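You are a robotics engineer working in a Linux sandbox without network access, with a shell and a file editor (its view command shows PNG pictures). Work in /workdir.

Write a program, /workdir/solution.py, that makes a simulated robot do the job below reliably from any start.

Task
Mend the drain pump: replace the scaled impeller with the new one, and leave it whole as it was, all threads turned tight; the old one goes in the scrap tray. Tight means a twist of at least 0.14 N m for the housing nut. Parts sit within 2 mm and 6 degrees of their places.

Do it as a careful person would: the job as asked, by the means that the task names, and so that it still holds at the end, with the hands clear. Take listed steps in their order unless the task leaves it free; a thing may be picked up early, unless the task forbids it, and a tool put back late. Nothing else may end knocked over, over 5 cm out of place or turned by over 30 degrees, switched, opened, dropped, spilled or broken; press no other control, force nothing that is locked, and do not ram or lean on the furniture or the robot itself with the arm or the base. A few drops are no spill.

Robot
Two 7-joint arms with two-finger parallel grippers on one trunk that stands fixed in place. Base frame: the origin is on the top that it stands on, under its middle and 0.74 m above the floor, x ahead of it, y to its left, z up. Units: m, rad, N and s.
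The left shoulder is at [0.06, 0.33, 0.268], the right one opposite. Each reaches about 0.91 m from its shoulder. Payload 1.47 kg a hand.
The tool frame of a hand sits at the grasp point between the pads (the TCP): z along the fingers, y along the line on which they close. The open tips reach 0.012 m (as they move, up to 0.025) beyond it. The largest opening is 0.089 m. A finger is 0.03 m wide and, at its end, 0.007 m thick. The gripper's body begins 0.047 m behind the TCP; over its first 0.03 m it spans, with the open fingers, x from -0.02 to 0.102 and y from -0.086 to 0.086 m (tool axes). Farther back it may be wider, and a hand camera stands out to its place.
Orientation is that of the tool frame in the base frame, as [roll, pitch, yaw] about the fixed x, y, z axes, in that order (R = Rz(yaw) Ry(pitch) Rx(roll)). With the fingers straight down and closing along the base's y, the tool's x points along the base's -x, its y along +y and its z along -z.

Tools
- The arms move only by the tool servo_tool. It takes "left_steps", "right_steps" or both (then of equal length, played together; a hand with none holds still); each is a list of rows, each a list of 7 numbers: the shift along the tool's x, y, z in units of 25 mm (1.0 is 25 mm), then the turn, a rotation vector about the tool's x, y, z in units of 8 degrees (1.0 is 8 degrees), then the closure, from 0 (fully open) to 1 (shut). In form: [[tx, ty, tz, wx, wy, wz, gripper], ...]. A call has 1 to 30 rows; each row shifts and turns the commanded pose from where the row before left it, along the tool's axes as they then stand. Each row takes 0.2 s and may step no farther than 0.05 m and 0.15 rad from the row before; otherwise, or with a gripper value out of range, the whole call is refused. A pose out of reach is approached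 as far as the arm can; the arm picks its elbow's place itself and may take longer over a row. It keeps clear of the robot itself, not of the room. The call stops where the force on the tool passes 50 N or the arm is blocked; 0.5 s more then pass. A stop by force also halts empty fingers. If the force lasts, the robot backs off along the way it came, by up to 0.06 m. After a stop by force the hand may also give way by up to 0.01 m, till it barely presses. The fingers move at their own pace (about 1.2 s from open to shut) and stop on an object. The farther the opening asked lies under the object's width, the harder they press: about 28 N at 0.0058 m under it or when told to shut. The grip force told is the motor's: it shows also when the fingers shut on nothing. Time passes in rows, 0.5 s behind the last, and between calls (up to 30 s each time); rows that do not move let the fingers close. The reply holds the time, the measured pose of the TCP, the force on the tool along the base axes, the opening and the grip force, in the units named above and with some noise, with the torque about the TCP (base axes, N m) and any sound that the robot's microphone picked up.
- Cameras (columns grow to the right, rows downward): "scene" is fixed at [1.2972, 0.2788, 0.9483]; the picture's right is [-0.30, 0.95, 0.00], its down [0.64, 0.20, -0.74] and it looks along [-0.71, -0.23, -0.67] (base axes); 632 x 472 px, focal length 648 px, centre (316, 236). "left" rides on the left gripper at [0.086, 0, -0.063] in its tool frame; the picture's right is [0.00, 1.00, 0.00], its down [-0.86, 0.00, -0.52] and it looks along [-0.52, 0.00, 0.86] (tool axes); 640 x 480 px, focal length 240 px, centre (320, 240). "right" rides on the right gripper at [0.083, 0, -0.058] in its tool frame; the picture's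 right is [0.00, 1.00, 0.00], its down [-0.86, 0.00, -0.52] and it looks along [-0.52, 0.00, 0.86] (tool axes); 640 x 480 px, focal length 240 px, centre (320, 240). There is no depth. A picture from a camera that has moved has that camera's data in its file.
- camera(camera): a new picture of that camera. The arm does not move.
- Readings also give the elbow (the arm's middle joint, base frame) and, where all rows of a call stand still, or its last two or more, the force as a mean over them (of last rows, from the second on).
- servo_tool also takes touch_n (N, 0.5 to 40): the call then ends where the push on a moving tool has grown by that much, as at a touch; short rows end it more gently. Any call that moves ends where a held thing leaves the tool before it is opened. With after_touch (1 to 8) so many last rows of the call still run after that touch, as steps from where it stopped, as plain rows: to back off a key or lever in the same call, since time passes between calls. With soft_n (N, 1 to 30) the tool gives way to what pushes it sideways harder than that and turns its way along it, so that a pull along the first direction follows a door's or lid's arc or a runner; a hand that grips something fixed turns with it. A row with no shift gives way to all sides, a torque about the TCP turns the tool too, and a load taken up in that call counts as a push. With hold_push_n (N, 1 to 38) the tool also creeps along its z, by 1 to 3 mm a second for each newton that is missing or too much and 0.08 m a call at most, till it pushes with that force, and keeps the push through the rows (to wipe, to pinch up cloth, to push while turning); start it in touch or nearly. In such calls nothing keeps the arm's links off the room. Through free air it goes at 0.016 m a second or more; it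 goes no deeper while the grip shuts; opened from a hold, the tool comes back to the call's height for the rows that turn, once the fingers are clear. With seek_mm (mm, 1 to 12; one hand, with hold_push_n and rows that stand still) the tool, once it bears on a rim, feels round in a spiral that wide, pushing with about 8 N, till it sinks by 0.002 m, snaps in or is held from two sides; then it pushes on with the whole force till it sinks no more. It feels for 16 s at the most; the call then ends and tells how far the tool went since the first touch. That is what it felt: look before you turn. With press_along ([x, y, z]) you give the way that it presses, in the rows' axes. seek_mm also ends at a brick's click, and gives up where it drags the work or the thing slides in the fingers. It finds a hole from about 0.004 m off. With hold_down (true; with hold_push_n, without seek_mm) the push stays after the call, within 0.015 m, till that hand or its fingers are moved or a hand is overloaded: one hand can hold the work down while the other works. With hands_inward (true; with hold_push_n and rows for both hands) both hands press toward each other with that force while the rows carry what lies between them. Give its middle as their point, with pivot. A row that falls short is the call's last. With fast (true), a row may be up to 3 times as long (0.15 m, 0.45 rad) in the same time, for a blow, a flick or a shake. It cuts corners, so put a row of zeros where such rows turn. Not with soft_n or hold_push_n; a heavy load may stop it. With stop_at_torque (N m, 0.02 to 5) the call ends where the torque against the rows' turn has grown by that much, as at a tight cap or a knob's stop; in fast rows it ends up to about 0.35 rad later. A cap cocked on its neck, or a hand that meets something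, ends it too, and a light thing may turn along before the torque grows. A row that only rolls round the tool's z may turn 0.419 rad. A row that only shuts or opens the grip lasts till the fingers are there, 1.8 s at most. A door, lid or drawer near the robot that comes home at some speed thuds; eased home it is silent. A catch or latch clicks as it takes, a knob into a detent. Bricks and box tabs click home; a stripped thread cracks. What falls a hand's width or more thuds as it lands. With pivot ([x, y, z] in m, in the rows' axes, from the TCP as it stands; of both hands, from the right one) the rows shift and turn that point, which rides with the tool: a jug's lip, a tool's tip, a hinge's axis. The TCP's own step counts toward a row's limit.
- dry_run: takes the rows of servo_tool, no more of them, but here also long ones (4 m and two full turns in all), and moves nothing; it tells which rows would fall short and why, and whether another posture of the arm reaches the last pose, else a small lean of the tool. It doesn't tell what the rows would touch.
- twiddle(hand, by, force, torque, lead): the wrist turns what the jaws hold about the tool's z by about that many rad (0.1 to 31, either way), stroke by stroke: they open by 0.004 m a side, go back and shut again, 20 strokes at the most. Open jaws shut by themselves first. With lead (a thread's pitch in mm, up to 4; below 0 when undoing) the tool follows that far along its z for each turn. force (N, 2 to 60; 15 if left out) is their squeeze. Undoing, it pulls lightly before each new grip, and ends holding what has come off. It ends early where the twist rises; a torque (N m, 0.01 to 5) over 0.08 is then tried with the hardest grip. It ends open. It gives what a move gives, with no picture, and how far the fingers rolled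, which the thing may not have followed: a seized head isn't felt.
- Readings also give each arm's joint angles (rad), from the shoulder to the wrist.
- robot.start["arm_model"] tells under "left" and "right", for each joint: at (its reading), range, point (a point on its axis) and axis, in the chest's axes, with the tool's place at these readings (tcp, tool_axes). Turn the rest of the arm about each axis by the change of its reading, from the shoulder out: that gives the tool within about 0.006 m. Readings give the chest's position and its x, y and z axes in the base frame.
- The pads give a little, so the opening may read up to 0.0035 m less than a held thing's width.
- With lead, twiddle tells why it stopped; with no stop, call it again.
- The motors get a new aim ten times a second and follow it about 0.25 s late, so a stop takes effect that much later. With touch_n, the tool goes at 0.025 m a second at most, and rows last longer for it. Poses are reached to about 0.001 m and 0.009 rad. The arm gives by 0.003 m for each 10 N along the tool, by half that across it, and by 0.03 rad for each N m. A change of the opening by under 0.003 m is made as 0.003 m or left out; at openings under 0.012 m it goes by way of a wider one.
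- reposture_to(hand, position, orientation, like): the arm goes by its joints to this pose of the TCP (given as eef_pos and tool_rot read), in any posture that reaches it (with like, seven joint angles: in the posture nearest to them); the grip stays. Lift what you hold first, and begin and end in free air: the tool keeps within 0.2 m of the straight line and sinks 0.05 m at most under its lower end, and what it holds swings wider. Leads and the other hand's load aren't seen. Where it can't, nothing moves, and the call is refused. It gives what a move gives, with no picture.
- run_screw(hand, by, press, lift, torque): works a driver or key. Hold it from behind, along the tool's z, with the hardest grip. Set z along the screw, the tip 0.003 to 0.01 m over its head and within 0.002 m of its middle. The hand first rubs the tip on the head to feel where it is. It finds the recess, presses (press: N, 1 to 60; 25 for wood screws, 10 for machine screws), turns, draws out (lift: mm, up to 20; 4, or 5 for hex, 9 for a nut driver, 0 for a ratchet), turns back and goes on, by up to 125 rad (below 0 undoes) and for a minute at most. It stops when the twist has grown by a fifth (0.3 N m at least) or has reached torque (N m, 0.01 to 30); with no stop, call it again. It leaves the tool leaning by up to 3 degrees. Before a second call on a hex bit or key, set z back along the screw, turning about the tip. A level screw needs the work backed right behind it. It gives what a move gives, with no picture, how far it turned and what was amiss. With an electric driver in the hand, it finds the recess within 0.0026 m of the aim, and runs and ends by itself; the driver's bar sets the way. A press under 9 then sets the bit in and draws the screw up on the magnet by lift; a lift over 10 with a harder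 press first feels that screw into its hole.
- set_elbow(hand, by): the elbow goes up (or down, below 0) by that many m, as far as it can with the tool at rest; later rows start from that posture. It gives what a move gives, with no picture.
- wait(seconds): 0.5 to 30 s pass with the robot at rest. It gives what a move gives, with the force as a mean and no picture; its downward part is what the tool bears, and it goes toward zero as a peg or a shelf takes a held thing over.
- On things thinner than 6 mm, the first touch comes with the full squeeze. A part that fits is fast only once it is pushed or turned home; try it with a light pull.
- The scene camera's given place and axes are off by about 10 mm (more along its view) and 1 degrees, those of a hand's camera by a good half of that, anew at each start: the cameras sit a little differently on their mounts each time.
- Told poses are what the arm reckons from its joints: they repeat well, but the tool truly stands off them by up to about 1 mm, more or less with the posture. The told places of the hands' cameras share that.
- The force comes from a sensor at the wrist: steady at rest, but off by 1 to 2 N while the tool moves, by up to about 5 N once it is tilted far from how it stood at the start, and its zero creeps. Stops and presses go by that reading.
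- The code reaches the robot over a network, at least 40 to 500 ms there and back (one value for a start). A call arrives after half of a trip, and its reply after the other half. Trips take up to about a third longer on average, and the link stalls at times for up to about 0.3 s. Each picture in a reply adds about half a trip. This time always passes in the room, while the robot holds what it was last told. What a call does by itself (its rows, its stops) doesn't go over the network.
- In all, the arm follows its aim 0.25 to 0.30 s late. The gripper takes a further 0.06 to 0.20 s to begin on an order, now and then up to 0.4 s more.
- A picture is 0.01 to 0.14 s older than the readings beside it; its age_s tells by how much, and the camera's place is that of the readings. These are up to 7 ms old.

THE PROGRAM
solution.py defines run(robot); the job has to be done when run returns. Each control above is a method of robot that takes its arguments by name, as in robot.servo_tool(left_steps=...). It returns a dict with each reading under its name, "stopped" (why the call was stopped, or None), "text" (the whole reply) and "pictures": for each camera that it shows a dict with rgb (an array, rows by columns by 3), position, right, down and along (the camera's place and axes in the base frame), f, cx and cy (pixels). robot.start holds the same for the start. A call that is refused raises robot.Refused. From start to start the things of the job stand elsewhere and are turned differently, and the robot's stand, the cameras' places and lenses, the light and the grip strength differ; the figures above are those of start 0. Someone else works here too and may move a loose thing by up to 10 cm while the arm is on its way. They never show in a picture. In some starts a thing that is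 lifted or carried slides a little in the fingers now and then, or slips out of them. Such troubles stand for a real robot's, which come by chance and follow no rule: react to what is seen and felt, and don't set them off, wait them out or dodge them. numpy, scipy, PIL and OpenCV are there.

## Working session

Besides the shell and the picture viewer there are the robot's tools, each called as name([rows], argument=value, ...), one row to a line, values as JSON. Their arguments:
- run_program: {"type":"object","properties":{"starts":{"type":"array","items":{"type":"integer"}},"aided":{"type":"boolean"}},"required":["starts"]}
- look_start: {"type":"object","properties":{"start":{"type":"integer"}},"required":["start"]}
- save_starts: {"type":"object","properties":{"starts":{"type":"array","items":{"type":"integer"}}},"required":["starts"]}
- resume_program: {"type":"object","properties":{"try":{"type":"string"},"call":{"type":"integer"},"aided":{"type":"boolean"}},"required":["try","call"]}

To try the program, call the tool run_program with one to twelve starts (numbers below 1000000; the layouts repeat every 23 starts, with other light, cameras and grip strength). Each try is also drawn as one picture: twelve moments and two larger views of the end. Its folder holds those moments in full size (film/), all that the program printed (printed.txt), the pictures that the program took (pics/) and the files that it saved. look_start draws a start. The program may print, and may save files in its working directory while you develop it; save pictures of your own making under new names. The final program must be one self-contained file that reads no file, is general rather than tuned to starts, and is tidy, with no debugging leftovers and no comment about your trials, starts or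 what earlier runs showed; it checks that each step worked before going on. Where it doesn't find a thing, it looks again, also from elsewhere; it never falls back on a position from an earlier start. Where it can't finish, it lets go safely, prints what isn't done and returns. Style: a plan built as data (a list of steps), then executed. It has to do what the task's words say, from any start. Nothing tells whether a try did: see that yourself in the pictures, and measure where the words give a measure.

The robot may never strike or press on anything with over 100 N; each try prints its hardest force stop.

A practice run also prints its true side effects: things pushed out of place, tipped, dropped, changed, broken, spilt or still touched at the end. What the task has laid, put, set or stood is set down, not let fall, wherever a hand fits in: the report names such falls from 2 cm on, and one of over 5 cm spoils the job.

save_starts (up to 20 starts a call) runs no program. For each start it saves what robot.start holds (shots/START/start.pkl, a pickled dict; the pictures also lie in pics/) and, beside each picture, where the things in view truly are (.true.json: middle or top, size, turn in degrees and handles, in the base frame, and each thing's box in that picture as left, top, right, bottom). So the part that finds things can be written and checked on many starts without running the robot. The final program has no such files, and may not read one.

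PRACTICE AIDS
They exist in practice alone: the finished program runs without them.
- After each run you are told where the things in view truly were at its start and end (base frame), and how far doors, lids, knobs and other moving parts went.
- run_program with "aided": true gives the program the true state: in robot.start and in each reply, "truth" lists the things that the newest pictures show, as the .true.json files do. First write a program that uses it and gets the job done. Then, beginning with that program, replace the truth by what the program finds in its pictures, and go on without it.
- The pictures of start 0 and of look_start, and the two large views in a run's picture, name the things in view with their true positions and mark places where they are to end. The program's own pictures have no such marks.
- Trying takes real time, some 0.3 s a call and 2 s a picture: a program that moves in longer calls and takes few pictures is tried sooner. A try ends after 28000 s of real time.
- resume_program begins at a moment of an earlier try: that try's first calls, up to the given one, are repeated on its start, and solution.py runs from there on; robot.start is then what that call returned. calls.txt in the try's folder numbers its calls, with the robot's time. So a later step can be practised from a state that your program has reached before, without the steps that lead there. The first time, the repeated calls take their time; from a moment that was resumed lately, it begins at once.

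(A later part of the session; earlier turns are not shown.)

```bash
cd /workdir; ls; cat build.sh; wc -l src/*.py; cat solution.py; cat src/a_parts.py
```

```text
__pycache__
build.sh
devlib.py
harness.py
main.py
main_v1.py
pics
probes.py
runs
scratch
shots
solution.py
src
src_v1
start0
#!/bin/sh
cd /workdir && cat src/a_parts.py src/b_vision.py src/c_motion.py $(ls src/d_job.py 2>/dev/null) > main.py && python3 -c "import main"
  249 src/a_parts.py
  448 src/b_vision.py
  494 src/c_motion.py
  678 src/d_job.py
 1869 total
import os; os.environ['OMP_NUM_THREADS']='1'
import sys; sys.path.insert(0,'/workdir')
import harness, probes
def run(robot): harness.drive(robot,hook=probes.slips(0.15,2))
"""Mend the drain pump: swap its scaled impeller for the new one and scrap the old one.

Both hand cameras survey the table. The arm that stands better to the pump does the work;
the other one passes an impeller across where the first cannot reach. A part that slips or is
moved is searched for, stood up again and taken anew. Lengths are in metres and angles in
radians, in the robot's base frame. The steps are listed in PLAN, at the end.
"""
from contextlib import suppress
from dataclasses import dataclass, field, replace
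from itertools import islice, product

import cv2
import numpy as np
from scipy import ndimage
from scipy.optimize import least_squares
from scipy.spatial.transform import Rotation

UP = np.array([0.0, 0.0, 1.0])
YAWS = tuple(np.radians(np.arange(0, 360, 15)))


class Trouble(Exception):
    """A step did not work out; it may be tried again."""


class Refusal(Trouble):
    """The robot would not take a call."""


class NoWay(Trouble):
    """An arm has no clear way to where it should go."""


class DeadEnd(Exception):
    """The job cannot be finished."""


# ---------------------------------------------------------------------------- geometry

def wrap(angle, period=2 * np.pi):
    return (angle + period / 2) % period - period / 2


def ramp(value, zero, one):
    return np.clip((value - zero) / (one - zero), 0, 1)


def unit(vector):
    return vector / np.linalg.norm(vector, axis=-1, keepdims=True)


def heading(yaw):
    return np.stack([np.cos(yaw), np.sin(yaw), np.zeros_like(yaw)], -1)


def leaning(yaw, lean):
    """The direction that leans from the vertical towards yaw."""
    return np.sin(lean) * heading(yaw) + np.cos(lean) * UP


def azimuth(vector):
    return np.arctan2(vector[..., 1], vector[..., 0])


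def at_height(point, z):
    return np.array([point[0], point[1], z])


def apart(a, b):
    return float(np.hypot(a[0] - b[0], a[1] - b[1]))


def pointing_down(yaw, tilt=0.0):
    """Tool axes with the fingers down and the camera towards yaw; tilt raises the camera."""
    return Rotation.from_euler("ZYX", [yaw, -tilt, np.pi]).as_matrix()


def yaw_of(axes):
    return azimuth(axes[..., 0])


def tilt_of(axes):
    return float(np.arcsin(axes[2, 0]))


def corner_gap(out, over):
    """Distance from a corner, given the distances from its two faces; below zero inside."""
    return np.hypot(np.maximum(out, 0), np.maximum(over, 0)) + np.minimum(np.maximum(out, over), 0)


def lowest(foot, axis, drums):
    """The height of the lowest point of a stack of drums."""
    return min(foot[2] + end * axis[2] - radius * np.hypot(*axis[:2]) for radius, *ends in drums for end in ends)


# ---------------------------------------------------------------------------- the pump and its parts

@dataclass(frozen=True)
class Kind:
    """The shape of a part that stands on its foot and is gripped by its neck, the topmost drum."""
    drums: tuple      # radius, bottom and top of the cylinders that it is made of
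    bores: tuple      # radius and height of the holes in its ends
    rests: tuple      # leans, in degrees, at which it comes to lie
    steady: float     # lean, in degrees, from which it surely drops back on its foot
    radius: float     # of the room that it takes up when it stands
    pinch: float      # height of the fingertips above the foot
    opening: float    # opening of the jaws on their way down
    seat: float       # height of the foot in the assembled pump
    guide: float      # height of the tips of the studs or the shaft that lead it there

    @property
    def neck(self):
        return 2 * self.drums[-1][0]

    @property
    def height(self):
        return self.drums[-1][2]


NUT = Kind(drums=((0.007, 0.0, 0.019), (0.011, 0.019, 0.029)),
           bores=((0.0027, 0.0), (0.0027, 0.029)), rests=(0, 84, 180), steady=8,
           radius=0.011, pinch=0.0205, opening=0.033, seat=0.065, guide=0.080)
HOUSING = Kind(drums=((0.063, 0.0, 0.005), (0.034, 0.005, 0.023), (0.016, 0.023, 0.050)),
               bores=((0.0115, 0.050),), rests=(0, 25, 55), steady=45,
               radius=0.076, pinch=0.031, opening=0.052, seat=0.060, guide=0.080)
IMPELLER = Kind(drums=((0.024, 0.0, 0.004), (0.017, 0.004, 0.013), (0.0075, 0.013, 0.026)),
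                bores=((0.003, 0.0),), rests=(0, 136), steady=55,
                radius=0.024, pinch=0.015, opening=0.030, seat=0.060, guide=0.076)

STUD_CIRCLE = 0.051
STUD_ANGLES = np.radians([180.0, 62.0, -62.0])    # from the outlet
PITCH = 0.001
THREAD_LENGTH = 0.006                             # from where a nut takes to its seat
THREAD_TURN = 2 * np.pi * THREAD_LENGTH / PITCH
TIGHT = 0.14
VANE_HEIGHT = 0.013
PUMP_RADIUS = 0.078
TRAY_SIZE = (0.12, 0.10, 0.025)
TRAY_FLOOR = 0.004


@dataclass(eq=False)
class Thing:
    """Something on the table, as a stack of drums on an axis through its foot."""
    name: str
    foot: np.ndarray
    drums: tuple = ()
    yaw: float = 0.0
    axis: np.ndarray = field(default_factory=UP.copy)
    colour: callable = None      # rates a view's pixels for showing it

    @property
    def radius(self):
        return max(drum[0] for drum in self.drums)

    @property
    def lean(self):
        return float(np.arccos(np.clip(self.axis[2], -1, 1)))

    def gap(self, points):
        along = (points - self.foot) @ self.axis
        out = np.linalg.norm(points - self.foot - along[..., None] * self.axis, axis=-1)
        return np.min([corner_gap(out - radius, np.maximum(along - top, bottom - along))
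                       for radius, bottom, top in self.drums], 0)


@dataclass(eq=False)
class Box(Thing):
    """A box that stands on the table; a hollow one is only its four walls."""
    size: tuple = ()
    hollow: bool = False

    @property
    def radius(self):
        return float(np.hypot(*self.size[:2])) / 2

    def gap(self, points):
        out = corner_gap(*(np.abs((points - self.foot) @ heading(self.yaw + turn)) - side / 2
                           for turn, side in zip((0.0, np.pi / 2), self.size)))
        return corner_gap(np.abs(out + 0.002) - 0.002 if self.hollow else out, points[..., 2] - self.size[2])


@dataclass(eq=False)
class Part(Thing):
    """A thing that the job moves."""
    kind: Kind = None
    locator: callable = None
    home: np.ndarray = None      # its foot in the assembled pump
    home_yaw: float = 0.0
    grip_yaws: tuple = YAWS      # yaws of the tool, from its own, at which it may be gripped
    place: str = "pump"          # "pump", "table", "hand", "tray", "lost", or "fallen" once it is found
    turned: float = 0.0          # how far a nut stands up its thread, from the seat

    @property
    def radius(self):
        return self.kind.radius

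    @property
    def middle(self):
        return self.foot + self.kind.height / 2 * self.axis

    def gap(self, points):
        if self.kind is not HOUSING or self.place == "fallen":
            return super().gap(points)
        outlet = Thing("outlet", self.foot + 0.058 * heading(self.yaw), ((0.02, 0.0, 0.021),))
        return np.minimum(super().gap(points), outlet.gap(points))


def nut_seats(middle, yaw):
    return at_height(middle, NUT.seat) + STUD_CIRCLE * heading(yaw + STUD_ANGLES)


def pump_body(middle, yaw):
    """What stays of the pump when its parts are off; yaw is the outlet's."""
    return [Box("base plate", middle - 0.004 * heading(yaw), yaw=yaw, size=(0.13, 0.14, 0.012)),
            Box("motor", middle + 0.012 * heading(yaw), yaw=yaw, size=(0.072, 0.056, 0.052)),
            Thing("backing plate and shaft", middle, ((0.063, 0.052, IMPELLER.seat), (0.004, 0.0, IMPELLER.guide))),
            *(Thing("stud", at_height(seat, 0.0), ((0.003, HOUSING.seat, NUT.guide),)) for seat in nut_seats(middle, yaw))]


@dataclass
class Posture:
    """A pose of the tool with the joint angles that give it."""
    point: np.ndarray
    axes: np.ndarray
    joints: np.ndarray

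    def backed(self, distance):
        return self.point - distance * self.axes[:, 2]


@dataclass
class Hold:
    """How a part sits in the jaws."""
    part: Part
    foot: np.ndarray             # in the tool frame
    axis: np.ndarray             # in the tool frame
    yaw: float                   # its yaw less the tool's
    width: float
    exact: bool                  # false for a part that was taken up as it had fallen


def righting(axis):
    """The tilt of the tool that brings an axis, given in the tool frame, nearest to upright; and the lean left."""
    tilts = np.radians(np.arange(-33, 68.1, 0.5))
    rise = axis[0] * np.sin(tilts) - axis[2] * np.cos(tilts)
    return float(tilts[np.argmax(rise)]), float(np.arccos(min(rise.max(), 1.0)))
```

```bash
cd /workdir; cat src/b_vision.py
```

```text
# ---------------------------------------------------------------------------- pictures

CELL = 0.004
GRID = np.stack(np.meshgrid(np.arange(-0.5, 1.0, CELL), np.arange(-1.0, 1.0, CELL), [0.0],
                            indexing="ij"), -1)[:, :, 0]
UNDER_ROBOT = np.mgrid[0:0.2:0.01, -0.45:0.45:0.01, 0:1].reshape(3, -1).T
LEAFLET_WIDTH, LEAFLET_DEPTH, LEAFLET_HEIGHT = 0.42, 0.193, 0.265
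LEAFLET_LEAN = np.radians(30)
FINGER_ROW = 270              # the fingers show below this row of a hand's picture


def blur(image, sigma):
    return cv2.GaussianBlur(np.asarray(image, np.float32), (0, 0), sigma)


def disc(outer, inner=-1.0):
    size = int(np.ceil(outer))
    distance = np.hypot(*np.mgrid[-size:size + 1, -size:size + 1])
    return ((distance <= outer) & (distance > inner)).astype(np.float32)


def ring_mean(image, outer, inner=-1.0, cell=CELL):
    """The mean of a top-down image over a disc or ring round each of its cells."""
    kernel = disc(outer / cell, inner / cell)
    return cv2.filter2D(np.asarray(image, np.float32), -1, kernel / kernel.sum(),
                        borderType=cv2.BORDER_CONSTANT)


def opened(mask, radius):
    kernel = disc(radius).astype(np.uint8)
    return cv2.morphologyEx(mask.astype(np.uint8), cv2.MORPH_OPEN, kernel) > 0


def distance_map(point, points=GRID):
    return np.hypot(points[..., 0] - point[0], points[..., 1] - point[1])


def peak(score, points=GRID):
    index = np.unravel_index(np.argmax(score), score.shape)
    return points[index].copy(), float(score[index])


def patch(centre, half, cell):
    """A level square of points round a centre."""
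    steps = np.arange(-round(half / cell), round(half / cell) + 1) * cell
    return centre + np.stack(np.meshgrid(steps, steps, [0.0], indexing="ij"), -1)[:, :, 0]


class View:
    """A hand camera's picture, sorted by colour and tied to the base frame."""

    def __init__(self, picture, mount, tint=None, ground=UNDER_ROBOT):
        left, _, right = np.linalg.svd([picture[axis] for axis in ("right", "down", "along")])
        self.told_axes = (left @ right).T
        self.told_eye = np.asarray(picture["position"], float)
        self.focal = picture["f"]
        self.middle = np.array([picture["cx"], picture["cy"]]) - 0.5
        self.mount, self.tint = mount, tint
        self.rgb = np.asarray(picture["rgb"], np.float32)
        self.sort_colours(ground)

    def sort_colours(self, ground):
        """Rate each pixel against the brown of the table, sampled at the ground points."""
        log = np.log(blur(self.rgb, 0.8) + 3)
        sharp = log[..., 0] - log[..., 1], log[..., 1] - log[..., 2], log[..., 1]
        red, yellow, light = (blur(channel, 1.5) for channel in sharp)
        warm = (red > 0.1) & (red < 0.55) & (yellow > 0.06) & (yellow < 0.65)
        warm &= (red > 0.5 * yellow) & (red < 2 * yellow)
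        bare = self.sample(opened(warm, 3), ground) > 0.99
        if bare.sum() > 30:
            usual = [np.median(self.sample(c, ground)[bare]) for c in (yellow - red, light)]
        else:
            usual = [np.median(c[warm]) if warm.any() else 0.0 for c in (yellow - red, light)]
        yellower, lighter = yellow - red - usual[0], light - usual[1]
        self.brown = warm & (yellower > -0.2) & (yellower / 0.2 + np.maximum(lighter, -0.1) / 0.9 < 0.9)
        self.floor = (yellow > 0.2) & (red > 0) & ~self.brown
        labels, _ = ndimage.label(opened(self.brown, 2))
        self.table = np.isin(labels, labels[opened(self.brown, 7)]) & (labels > 0)
        red, yellow, self.light = sharp[0], sharp[1], sharp[2] - usual[1]
        self.warmth = blur(red + yellow, 1.0)
        self.grey = ramp(red, 0.1, 0.03) * ramp(red, -0.3, -0.2) * ramp(yellow, 0.25, 0.15)
        self.pale = self.grey * ramp(self.light, 0.1, 0.5)
        self.red = ramp(red - yellow, 0.2, 0.4)
        self.brass = ramp(yellow - red, 0.1, 0.3) * ramp(self.light, 0.0, 0.4)
        self.yellow = ramp(yellow - red - usual[0], 0.1, 0.3) * ramp(yellow, 0.05, 0.2)

    def golden(self):
        glare = ramp(self.rgb[..., :2].min(-1), 225, 245) * ramp(self.rgb[..., 1] - self.rgb[..., 2], 4, 12)
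        return np.maximum(self.yellow * ramp(self.light, -1.6, -1.0), blur(glare, 0.8))

    def plain(self):
        return self.grey * ramp(self.light, -0.6, -0.1) * ramp(self.warmth + 0.06 * self.light - self.tint, -0.12, -0.06)

    def mottled(self):
        corners = cv2.cornerMinEigenVal(np.exp(self.light).astype(np.float32), 3, 3)
        specks = blur(ramp(np.sqrt(np.abs(corners)), 0.04, 0.08), 2.5)
        return cv2.morphologyEx(ramp(specks, 0.55, 0.85), cv2.MORPH_CLOSE, disc(6).astype(np.uint8))

    @property
    def eye(self):
        return self.told_eye + self.told_axes @ self.mount[:3]

    @property
    def yaw(self):
        return azimuth(self.told_axes[:, 0]) + np.pi / 2

    def project(self, points, mount=None):
        """Pixels of points; mount is the camera's shift and turn from where it is told to be."""
        mount = self.mount if mount is None else mount
        axes = self.told_axes @ Rotation.from_rotvec(mount[3:]).as_matrix()
        rays = (points - self.told_eye - self.told_axes @ mount[:3]) @ axes
        return rays[..., :2] / np.maximum(rays[..., 2:], 1e-3) * self.focal + self.middle

    def sample(self, image, points):
        """The image's values where it shows the points; zero outside it."""
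        pixels = np.clip(self.project(points), -9, 2000).astype(np.float32)
        values = cv2.remap(np.asarray(image, np.float32), np.atleast_2d(pixels[..., 0]),
                           np.atleast_2d(pixels[..., 1]), cv2.INTER_LINEAR)
        return values.reshape(points.shape[:-1] + image.shape[2:])


# ---------------------------------------------------------------------------- finding things from afar

def map_table(views):
    """How many views show bare table at each cell of the grid."""
    votes = sum(view.sample(view.table, GRID) for view in views)
    against = sum(view.sample(view.floor, GRID) for view in views)
    labels, _ = ndimage.label(opened((votes > 0.5) & (blur(votes, 2) > blur(against, 2)), 3))
    support = np.bincount(labels.ravel(), weights=(votes * (labels > 0)).ravel())
    return votes * (labels == np.argmax(support)) * (labels > 0)


def on_table(table):
    """The cells within the table's outline, whatever stands on them."""
    outline = np.zeros(table.shape, np.uint8)
    cells = cv2.findNonZero((table > 0).astype(np.uint8))
    if cells is not None:
        cv2.fillConvexPoly(outline, cv2.convexHull(cells), 1)
    return outline > 0


def spot_pump(views, table):
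    """The pump shows as three brass blobs on a circle. Gives its middle, a nut's bearing, a score."""
    blobs = 0
    for view in views:
        brass = view.sample(view.brass, GRID + 0.088 * UP)
        blobs = blobs + np.clip(ring_mean(brass, 0.009) - ring_mean(brass, 0.03, 0.02), 0, 1)
    blobs = blur(blobs, 1.0)
    covered = on_table(table) & (ring_mean(table > 0, 0.04) < 0.3)
    best = None, 0.0, 0.0
    for bearing in np.radians(np.arange(0, 120, 4)):
        shifts = np.rint(STUD_CIRCLE / CELL * heading(bearing + np.radians([0, 120, 240]))).astype(int)
        product = np.prod([np.roll(blobs, -shift[:2], (0, 1)) for shift in shifts], 0)
        middle, score = peak(np.cbrt(product) * covered)
        if score > best[2]:
            best = middle, bearing, score
    return best


def tray_score(views):
    return sum(ramp(ring_mean(view.sample(view.red, GRID + 0.018 * UP), 0.06), 0.3, 1.0) for view in views)


def impeller_score(views):
    """The new impeller shows as a pale disc with table all round it."""
    level = GRID + 0.008 * UP
    return sum(ring_mean(view.sample(view.pale, level), 0.019)
               * ramp(ring_mean(view.sample(view.brown, level), 0.046, 0.034), 0.6, 0.9) for view in views)


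def spot_leaflet(table, pump):
    """The middle and yaw of the leaflet's front edge, from the gap that it leaves in the table."""
    bare = blur(table > 0, 1.5)
    along = np.linspace(-1, 1, 20) * (LEAFLET_WIDTH / 2 - 0.015)
    ends = np.array([-1, 1]) * (LEAFLET_WIDTH / 2 + 0.015)
    probes = [(u, v, -1 / 60) for u in along for v in (0.012, 0.06, 0.12)]
    probes += [(u, -0.012, 1 / 40) for u in along] + [(u, v, 1 / 12) for u in ends for v in (0.01, 0.03, 0.05)]
    u, v, weights = np.array(probes).T

    def score(poses):
        x, y, yaw = poses.T[..., None]
        cos, sin = np.cos(yaw), np.sin(yaw)
        cells = [(x + cos * u - sin * v - GRID[0, 0, 0]) / CELL, (y + sin * u + cos * v - GRID[0, 0, 1]) / CELL]
        faces_pump = (pump[1] - y) * cos - (pump[0] - x) * sin < -0.05
        return ndimage.map_coordinates(bare, cells, order=1) @ weights * faces_pump[:, 0]

    borders = GRID[::3, ::3][np.abs(bare[::3, ::3] - 0.5) < 0.4]
    poses = np.array([(x, y, yaw) for x, y, _ in borders for yaw in np.radians(np.arange(0, 360, 6))])
    poses = poses[np.argsort(-np.concatenate([score(some) for some in np.array_split(poses, 20)]))[:20]]
    for step in (0.008, 0.004, 0.002):
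        poses = (poses[:, None] + np.mgrid[-2:3, -2:3, -2:3].reshape(3, -1).T * [step, step, 4 * step]).reshape(-1, 3)
        poses = poses[np.argsort(-score(poses))[:4]]
    return poses[0] if score(poses[:1])[0] > 0.6 else None


# ---------------------------------------------------------------------------- measuring from close by
# Each locator gives the foot and the yaw of an upright thing within an area, or None.

FINE = 0.0004


@dataclass
class Area:
    """Where to look for a foot: within reach of a point and level with it, but not at taken places."""
    middle: np.ndarray
    reach: float
    taken: list = field(default_factory=list)
    yaw: float = None            # the thing's yaw, where that is roughly known

    def points(self, height, margin, cell=FINE):
        return patch(self.middle + height * UP, self.reach + margin, cell)

    def peak(self, score, points):
        allowed = distance_map(self.middle, points) < self.reach
        for place in self.taken:
            allowed &= distance_map(place, points) > 0.015
        return peak(score * allowed, points)


def fine_mean(image, outer, inner=-1.0):
    return ring_mean(image, outer, inner, FINE)


def rim_step(image, radius):
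    """How much brighter a fine top-down image is just inside a circle than just outside it."""
    return fine_mean(image, radius, radius - 0.0016) - fine_mean(image, radius + 0.0016, radius)


def bore_middle(view, near, radius):
    """The middle of a dark bore in a bright level face."""
    for _ in range(3):
        points = patch(near, radius + 0.0025, FINE / 2)
        out = distance_map(near, points) - radius
        value = view.sample(view.rgb[..., :2].mean(-1), points)
        face, bore = np.median(value[(out > 0.0012) & (out < 0.0022)]), value[out < -radius / 2].mean()
        weight = ramp((face - value) / max(face - bore, 1.0), 0.3, 0.7) * (out < 0.002)
        if weight.any():
            near = np.tensordot(weight, points, 2) / weight.sum()
    return near


def locate_nut(view, area):
    points = area.points(NUT.height, 0.012)
    light = view.sample(view.light, points)
    bore = fine_mean(light, 0.0085, 0.0045) - fine_mean(light, 0.0022)
    bright = ramp(fine_mean(ramp(light, 0.0, 0.3), 0.0085, 0.0045), 0.7, 0.95)
    brass = ramp(fine_mean(view.sample(view.brass, points), 0.011, 0.004), 0.0, 0.15)
    top, score = area.peak(bore * bright * (0.3 + 0.7 * brass), points)
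    return (bore_middle(view, top, 0.0027) - NUT.height * UP, 0.0) if score > 0.12 else None


def locate_housing(view, area):
    points = area.points(0.005, 0.07)
    flange = fine_mean(view.sample(view.pale, points), 0.06, 0.04)
    middle, score = area.peak(rim_step(view.sample(view.light, points), 0.063) * ramp(flange, 0.2, 0.5), points)
    if score < 0.1:
        return None
    yaws = np.radians(np.arange(0, 360, 0.5)) if area.yaw is None else area.yaw + np.radians(np.arange(-20, 20, 0.5))
    holes = middle + STUD_CIRCLE * heading(yaws[:, None] + STUD_ANGLES)
    around = holes[..., None, :] + 0.0065 * heading(np.arange(8) * np.pi / 4)
    face = np.sort(view.sample(view.light, around.reshape(len(yaws), -1, 3)).reshape(-1, 3, 8))[..., 1]
    darkness = np.clip(face - view.sample(view.light, holes), 0, 0.8)
    outlet = middle + 0.012 * UP + np.linspace(0.05, 0.074, 7)[:, None] * heading(yaws)[:, None]
    best = np.argmax(darkness.sum(1) + 0.3 * view.sample(view.pale, outlet).mean(1))
    seen = darkness[best] > 0.25
    if seen.sum() < 2:
        return None
    found = np.array([bore_middle(view, hole, 0.0035) for hole in holes[best, seen]])

    def misfit(guess):
        return (guess[:2] + STUD_CIRCLE * heading(guess[2] + STUD_ANGLES[seen])[:, :2] - found[:, :2]).ravel()

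    fit = least_squares(misfit, np.r_[middle[:2], yaws[best]], x_scale=1e-3).x
    return at_height(fit, area.middle[2]), fit[2]


def locate_impeller(view, area):
    points = area.points(0.0015, 0.027)
    pale = view.sample(view.pale, points)
    rim = rim_step(view.sample(view.light, points), IMPELLER.radius) + rim_step(pale, IMPELLER.radius)
    middle, score = area.peak(rim * ramp(fine_mean(pale, 0.023), 0.1, 0.4), points)
    if score < 0.2:
        return None
    pose = np.array([middle[0], middle[1], 0.0])
    for steps in (np.mgrid[0:1, 0:1, 0:60], np.mgrid[-8:9, -8:9, -4:5]):
        poses = pose + steps.reshape(3, -1).T * [0.0002, 0.0002, np.radians(1)]
        pose = poses[np.argmax(vane_score(view, poses, area.middle[2]))]
    return at_height(pose, area.middle[2]), pose[2]


def vane_score(view, poses, level):
    """How well the tops of the six vanes show as bright lines, for rows of x, y and yaw."""
    yaws = poses[:, 2:] + np.repeat(np.arange(6) * np.pi / 3, 8)
    middles = np.c_[poses[:, :2], np.full(len(poses), level + VANE_HEIGHT)]
    tops = middles[:, None] + np.tile(np.linspace(0.011, 0.023, 8), 6)[:, None] * heading(yaws)
    left, top, right = (view.sample(view.light, tops + aside * heading(yaws + np.pi / 2)) for aside in (-0.002, 0, 0.002))
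    return np.clip(top - np.maximum(left, right), -0.1, 0.2).mean(1)


def locate_scaled(view, area):
    """The scaled impeller shows as a mottled disc on an even ground."""
    points = area.points(0.008, 0.036)
    mottled = view.sample(ramp(np.abs(view.light - blur(view.light, 3)), 0.04, 0.15), points)
    middle, score = area.peak(fine_mean(mottled, 0.024) - fine_mean(mottled, 0.035, 0.028), points)
    return (at_height(middle, area.middle[2]), 0.0) if score > 0.25 else None


def locate_tray(view, area):
    cell = 0.001
    points = area.points(0.02, 0.09, cell)
    labels, _ = ndimage.label(opened(view.sample(view.red, points) > 0.5, 2))
    sizes = np.bincount(labels.ravel())[1:] * cell ** 2
    if not (sizes > 0.005).any():
        return None
    middle, sides, angle = cv2.minAreaRect((points[labels == 1 + np.argmax(sizes)][:, :2] / cell).astype(np.float32))
    whole = np.abs(np.sort(sides)[::-1] * cell - TRAY_SIZE[:2]).max() < 0.018
    return (at_height(middle, 0.0) * cell, np.radians(angle + 90 * (sides[1] > sides[0]))) if whole else None


def housing_tint(views, middle):
    """How warm the grey of the housing's flange looks to a camera; the pump's plates look colder."""
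    flange = at_height(middle, HOUSING.seat + 0.005) + 0.058 * heading(np.array(YAWS))
    return float(np.median([view.sample(view.warmth, flange) for view in views]))


def calibrate(views, middle, yaw, doubt):
    """Fit the camera's mount, and the pump's middle and outlet yaw, to the nuts in the views.

    doubt is how far the given middle may be off. Gives the three, or None where they don't fit.
    """
    sightings = []
    for view in views:
        nuts = [locate_nut(view, Area(seat, 0.04)) for seat in nut_seats(middle, yaw)]
        sightings += [(view, index, view.project(nut[0] + NUT.height * UP)) for index, nut in enumerate(nuts) if nut]
    if len(sightings) < 8:
        return None

    def misfit(guess, turn):
        tops = np.roll(nut_seats(guess[6:8], guess[8]), turn, 0) + NUT.height * UP
        seen = [view.project(tops[index], guess[:6]) - pixel for view, index, pixel in sightings]
        return np.concatenate(seen + [guess[:3] * 20, guess[3:6] * 15, (guess[6:8] - middle[:2]) * 0.2 / doubt])

    fits = []
    for turn in range(3):
        start = np.r_[np.zeros(6), middle[:2], yaw + turn * 2 * np.pi / 3]
        fits.append(least_squares(misfit, start, args=(turn,), loss="soft_l1", f_scale=0.5, x_scale=1e-3))
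    best = min(fits, key=lambda fit: fit.cost)
    if np.percentile(np.abs(best.fun[:2 * len(sightings)]), 75) > 1.0:
        return None
    return best.x[:6], at_height(best.x[6:8], 0.0), best.x[8]


# ---------------------------------------------------------------------------- parts that have gone astray

def ray_gap(eyes, rays, foot, axis, drums):
    """By about how much rays pass a stack of drums; below zero where they hit it."""
    relative = eyes - foot
    start, rate = relative @ axis, rays @ axis + 1e-9
    ahead, square = (relative * rays).sum(-1), (relative ** 2).sum(-1)

    def off_axis(level):
        run = (level - start) / rate
        return np.sqrt(np.maximum(square + 2 * run * ahead + run ** 2 - level ** 2, 0))

    nearest, gaps = start + rate * (start * rate - ahead) / (1.0001 - rate ** 2), []
    for radius, bottom, top in drums:
        beyond = np.maximum(nearest - top, bottom - nearest)
        side = np.maximum(off_axis(nearest) - radius, beyond)
        gaps.append(np.where(beyond < 0, side, np.minimum(side, off_axis(np.clip(nearest, bottom, top)) - radius)))
    return np.min(gaps, 0)


def unhidden(view, points, part, others):
    """Which points a view shows clear of the fingers, of things in front and of things like the part."""
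    pixels, rays = view.project(points), unit(points - view.eye)
    clear = ((pixels > 0) & (pixels < (2 * view.middle[0], FINGER_ROW))).all(-1)
    for thing in others:
        level = -np.inf if thing.colour is part.colour else points[..., 2].mean() - thing.foot[2]
        drums = [(radius, bottom, min(top, view.eye[2])) for radius, bottom, top in thing.drums if top > level]
        if drums:
            clear &= ray_gap(view.eye, rays, thing.foot, thing.axis, drums) > 0.003
    return clear


def spot_part(views, part, others, area, bearing):
    """The likeliest place for a part's middle, and a score; bearing tells where a part can lie at all."""
    size, colours, best = max(0.7 * part.radius, 0.009), [part.colour(view) for view in views], (None, 0.0)
    for level in np.arange(0.012, 0.1, 0.016):
        points, score = area.points(level, 3 * size, size / 4), 0.0
        for view, colour in zip(views, colours):
            shown = view.sample(colour, points) * unhidden(view, points, part, others)
            score += ring_mean(shown, size, cell=size / 4) - ring_mean(shown, 2.8 * size, 2 * size, size / 4)
        best = max(best, area.peak(score * bearing(points) / len(views), points), key=lambda found: found[1])
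    return best


class Sighting:
    """Where some views show a part's colour round a point, as a bundle of rays."""

    def __init__(self, views, part, near, others):
        self.kind, self.near = part.kind, near
        self.cell = (np.hypot(part.drums[0][0], part.kind.height / 2) + 0.017) / 24
        across, down = np.mgrid[-24:25, -24:25][..., None] * self.cell
        bundles = []
        for view in views:
            sideways = unit(np.cross(near - view.eye, view.told_axes[:, 1]))
            points = near + across * sideways + down * unit(np.cross(near - view.eye, sideways))
            pixels_a_cell = self.cell * view.focal / np.linalg.norm(near - view.eye)
            shown = view.sample(blur(part.colour(view), max(0.3, pixels_a_cell / 2)), points)
            clear = unhidden(view, points, part, others)
            bundles.append((np.tile(view.eye, (clear.sum(), 1)), unit(points - view.eye)[clear], shown[clear]))
        self.eyes, self.rays, self.shown = (np.concatenate(column) for column in zip(*bundles))

    def outline(self, foot, axis, soft, every=1):
        """How much of the part's colour the rays would show with the part in a pose."""
        eyes, rays = self.eyes[::every], self.rays[::every]
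        outline, rate = ramp(ray_gap(eyes, rays, foot, axis, self.kind.drums), soft, -soft), rays @ axis + 1e-9
        for radius, level in self.kind.bores:
            mouth = foot + level * axis - eyes
            off = np.linalg.norm(rays * (mouth @ axis / rate)[:, None] - mouth, axis=1)
            outline *= 1 - ramp(off - radius, soft, -soft) * ramp(-rate if level else rate, 0.1, 0.4)
        return outline

    def match(self, foot, axis):
        """How well a pose of the part fits what is shown, from 0 to 1."""
        outline = self.outline(foot, axis, self.cell)
        shown = self.shown * (ray_gap(self.eyes, self.rays, foot, axis, self.kind.drums) < 0.008)
        return float(np.minimum(outline, shown).sum() / (np.maximum(outline, shown).sum() + 5))

    def pose(self):
        """The foot and the axis that fit best."""
        kind = self.kind

        def misfit(guess, soft, every):
            foot, axis = guess[:3] - kind.height / 2 * unit(guess[3:]), unit(guess[3:])
            return np.r_[self.outline(foot, axis, soft, every) - self.shown[::every],
                         3000 * min(0.0, lowest(foot, axis, kind.drums)), np.linalg.norm(guess[3:]) - 1]

        guesses = [np.r_[self.near, leaning(yaw, np.radians(rest))]
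                   for rest in kind.rests for yaw in (YAWS[::4] if rest % 180 else YAWS[:1])]
        for soft, every in ((2.5 * self.cell, 2), (self.cell, 1)):
            fits = [least_squares(misfit, guess, args=(soft, every), x_scale=[0.01] * 3 + [0.5] * 3, max_nfev=15)
                    for guess in guesses]
            guesses = [fit.x for fit in sorted(fits, key=lambda fit: fit.cost)[:3]]
        axis = unit(guesses[0][3:])
        return guesses[0][:3] - kind.height / 2 * axis, axis
```

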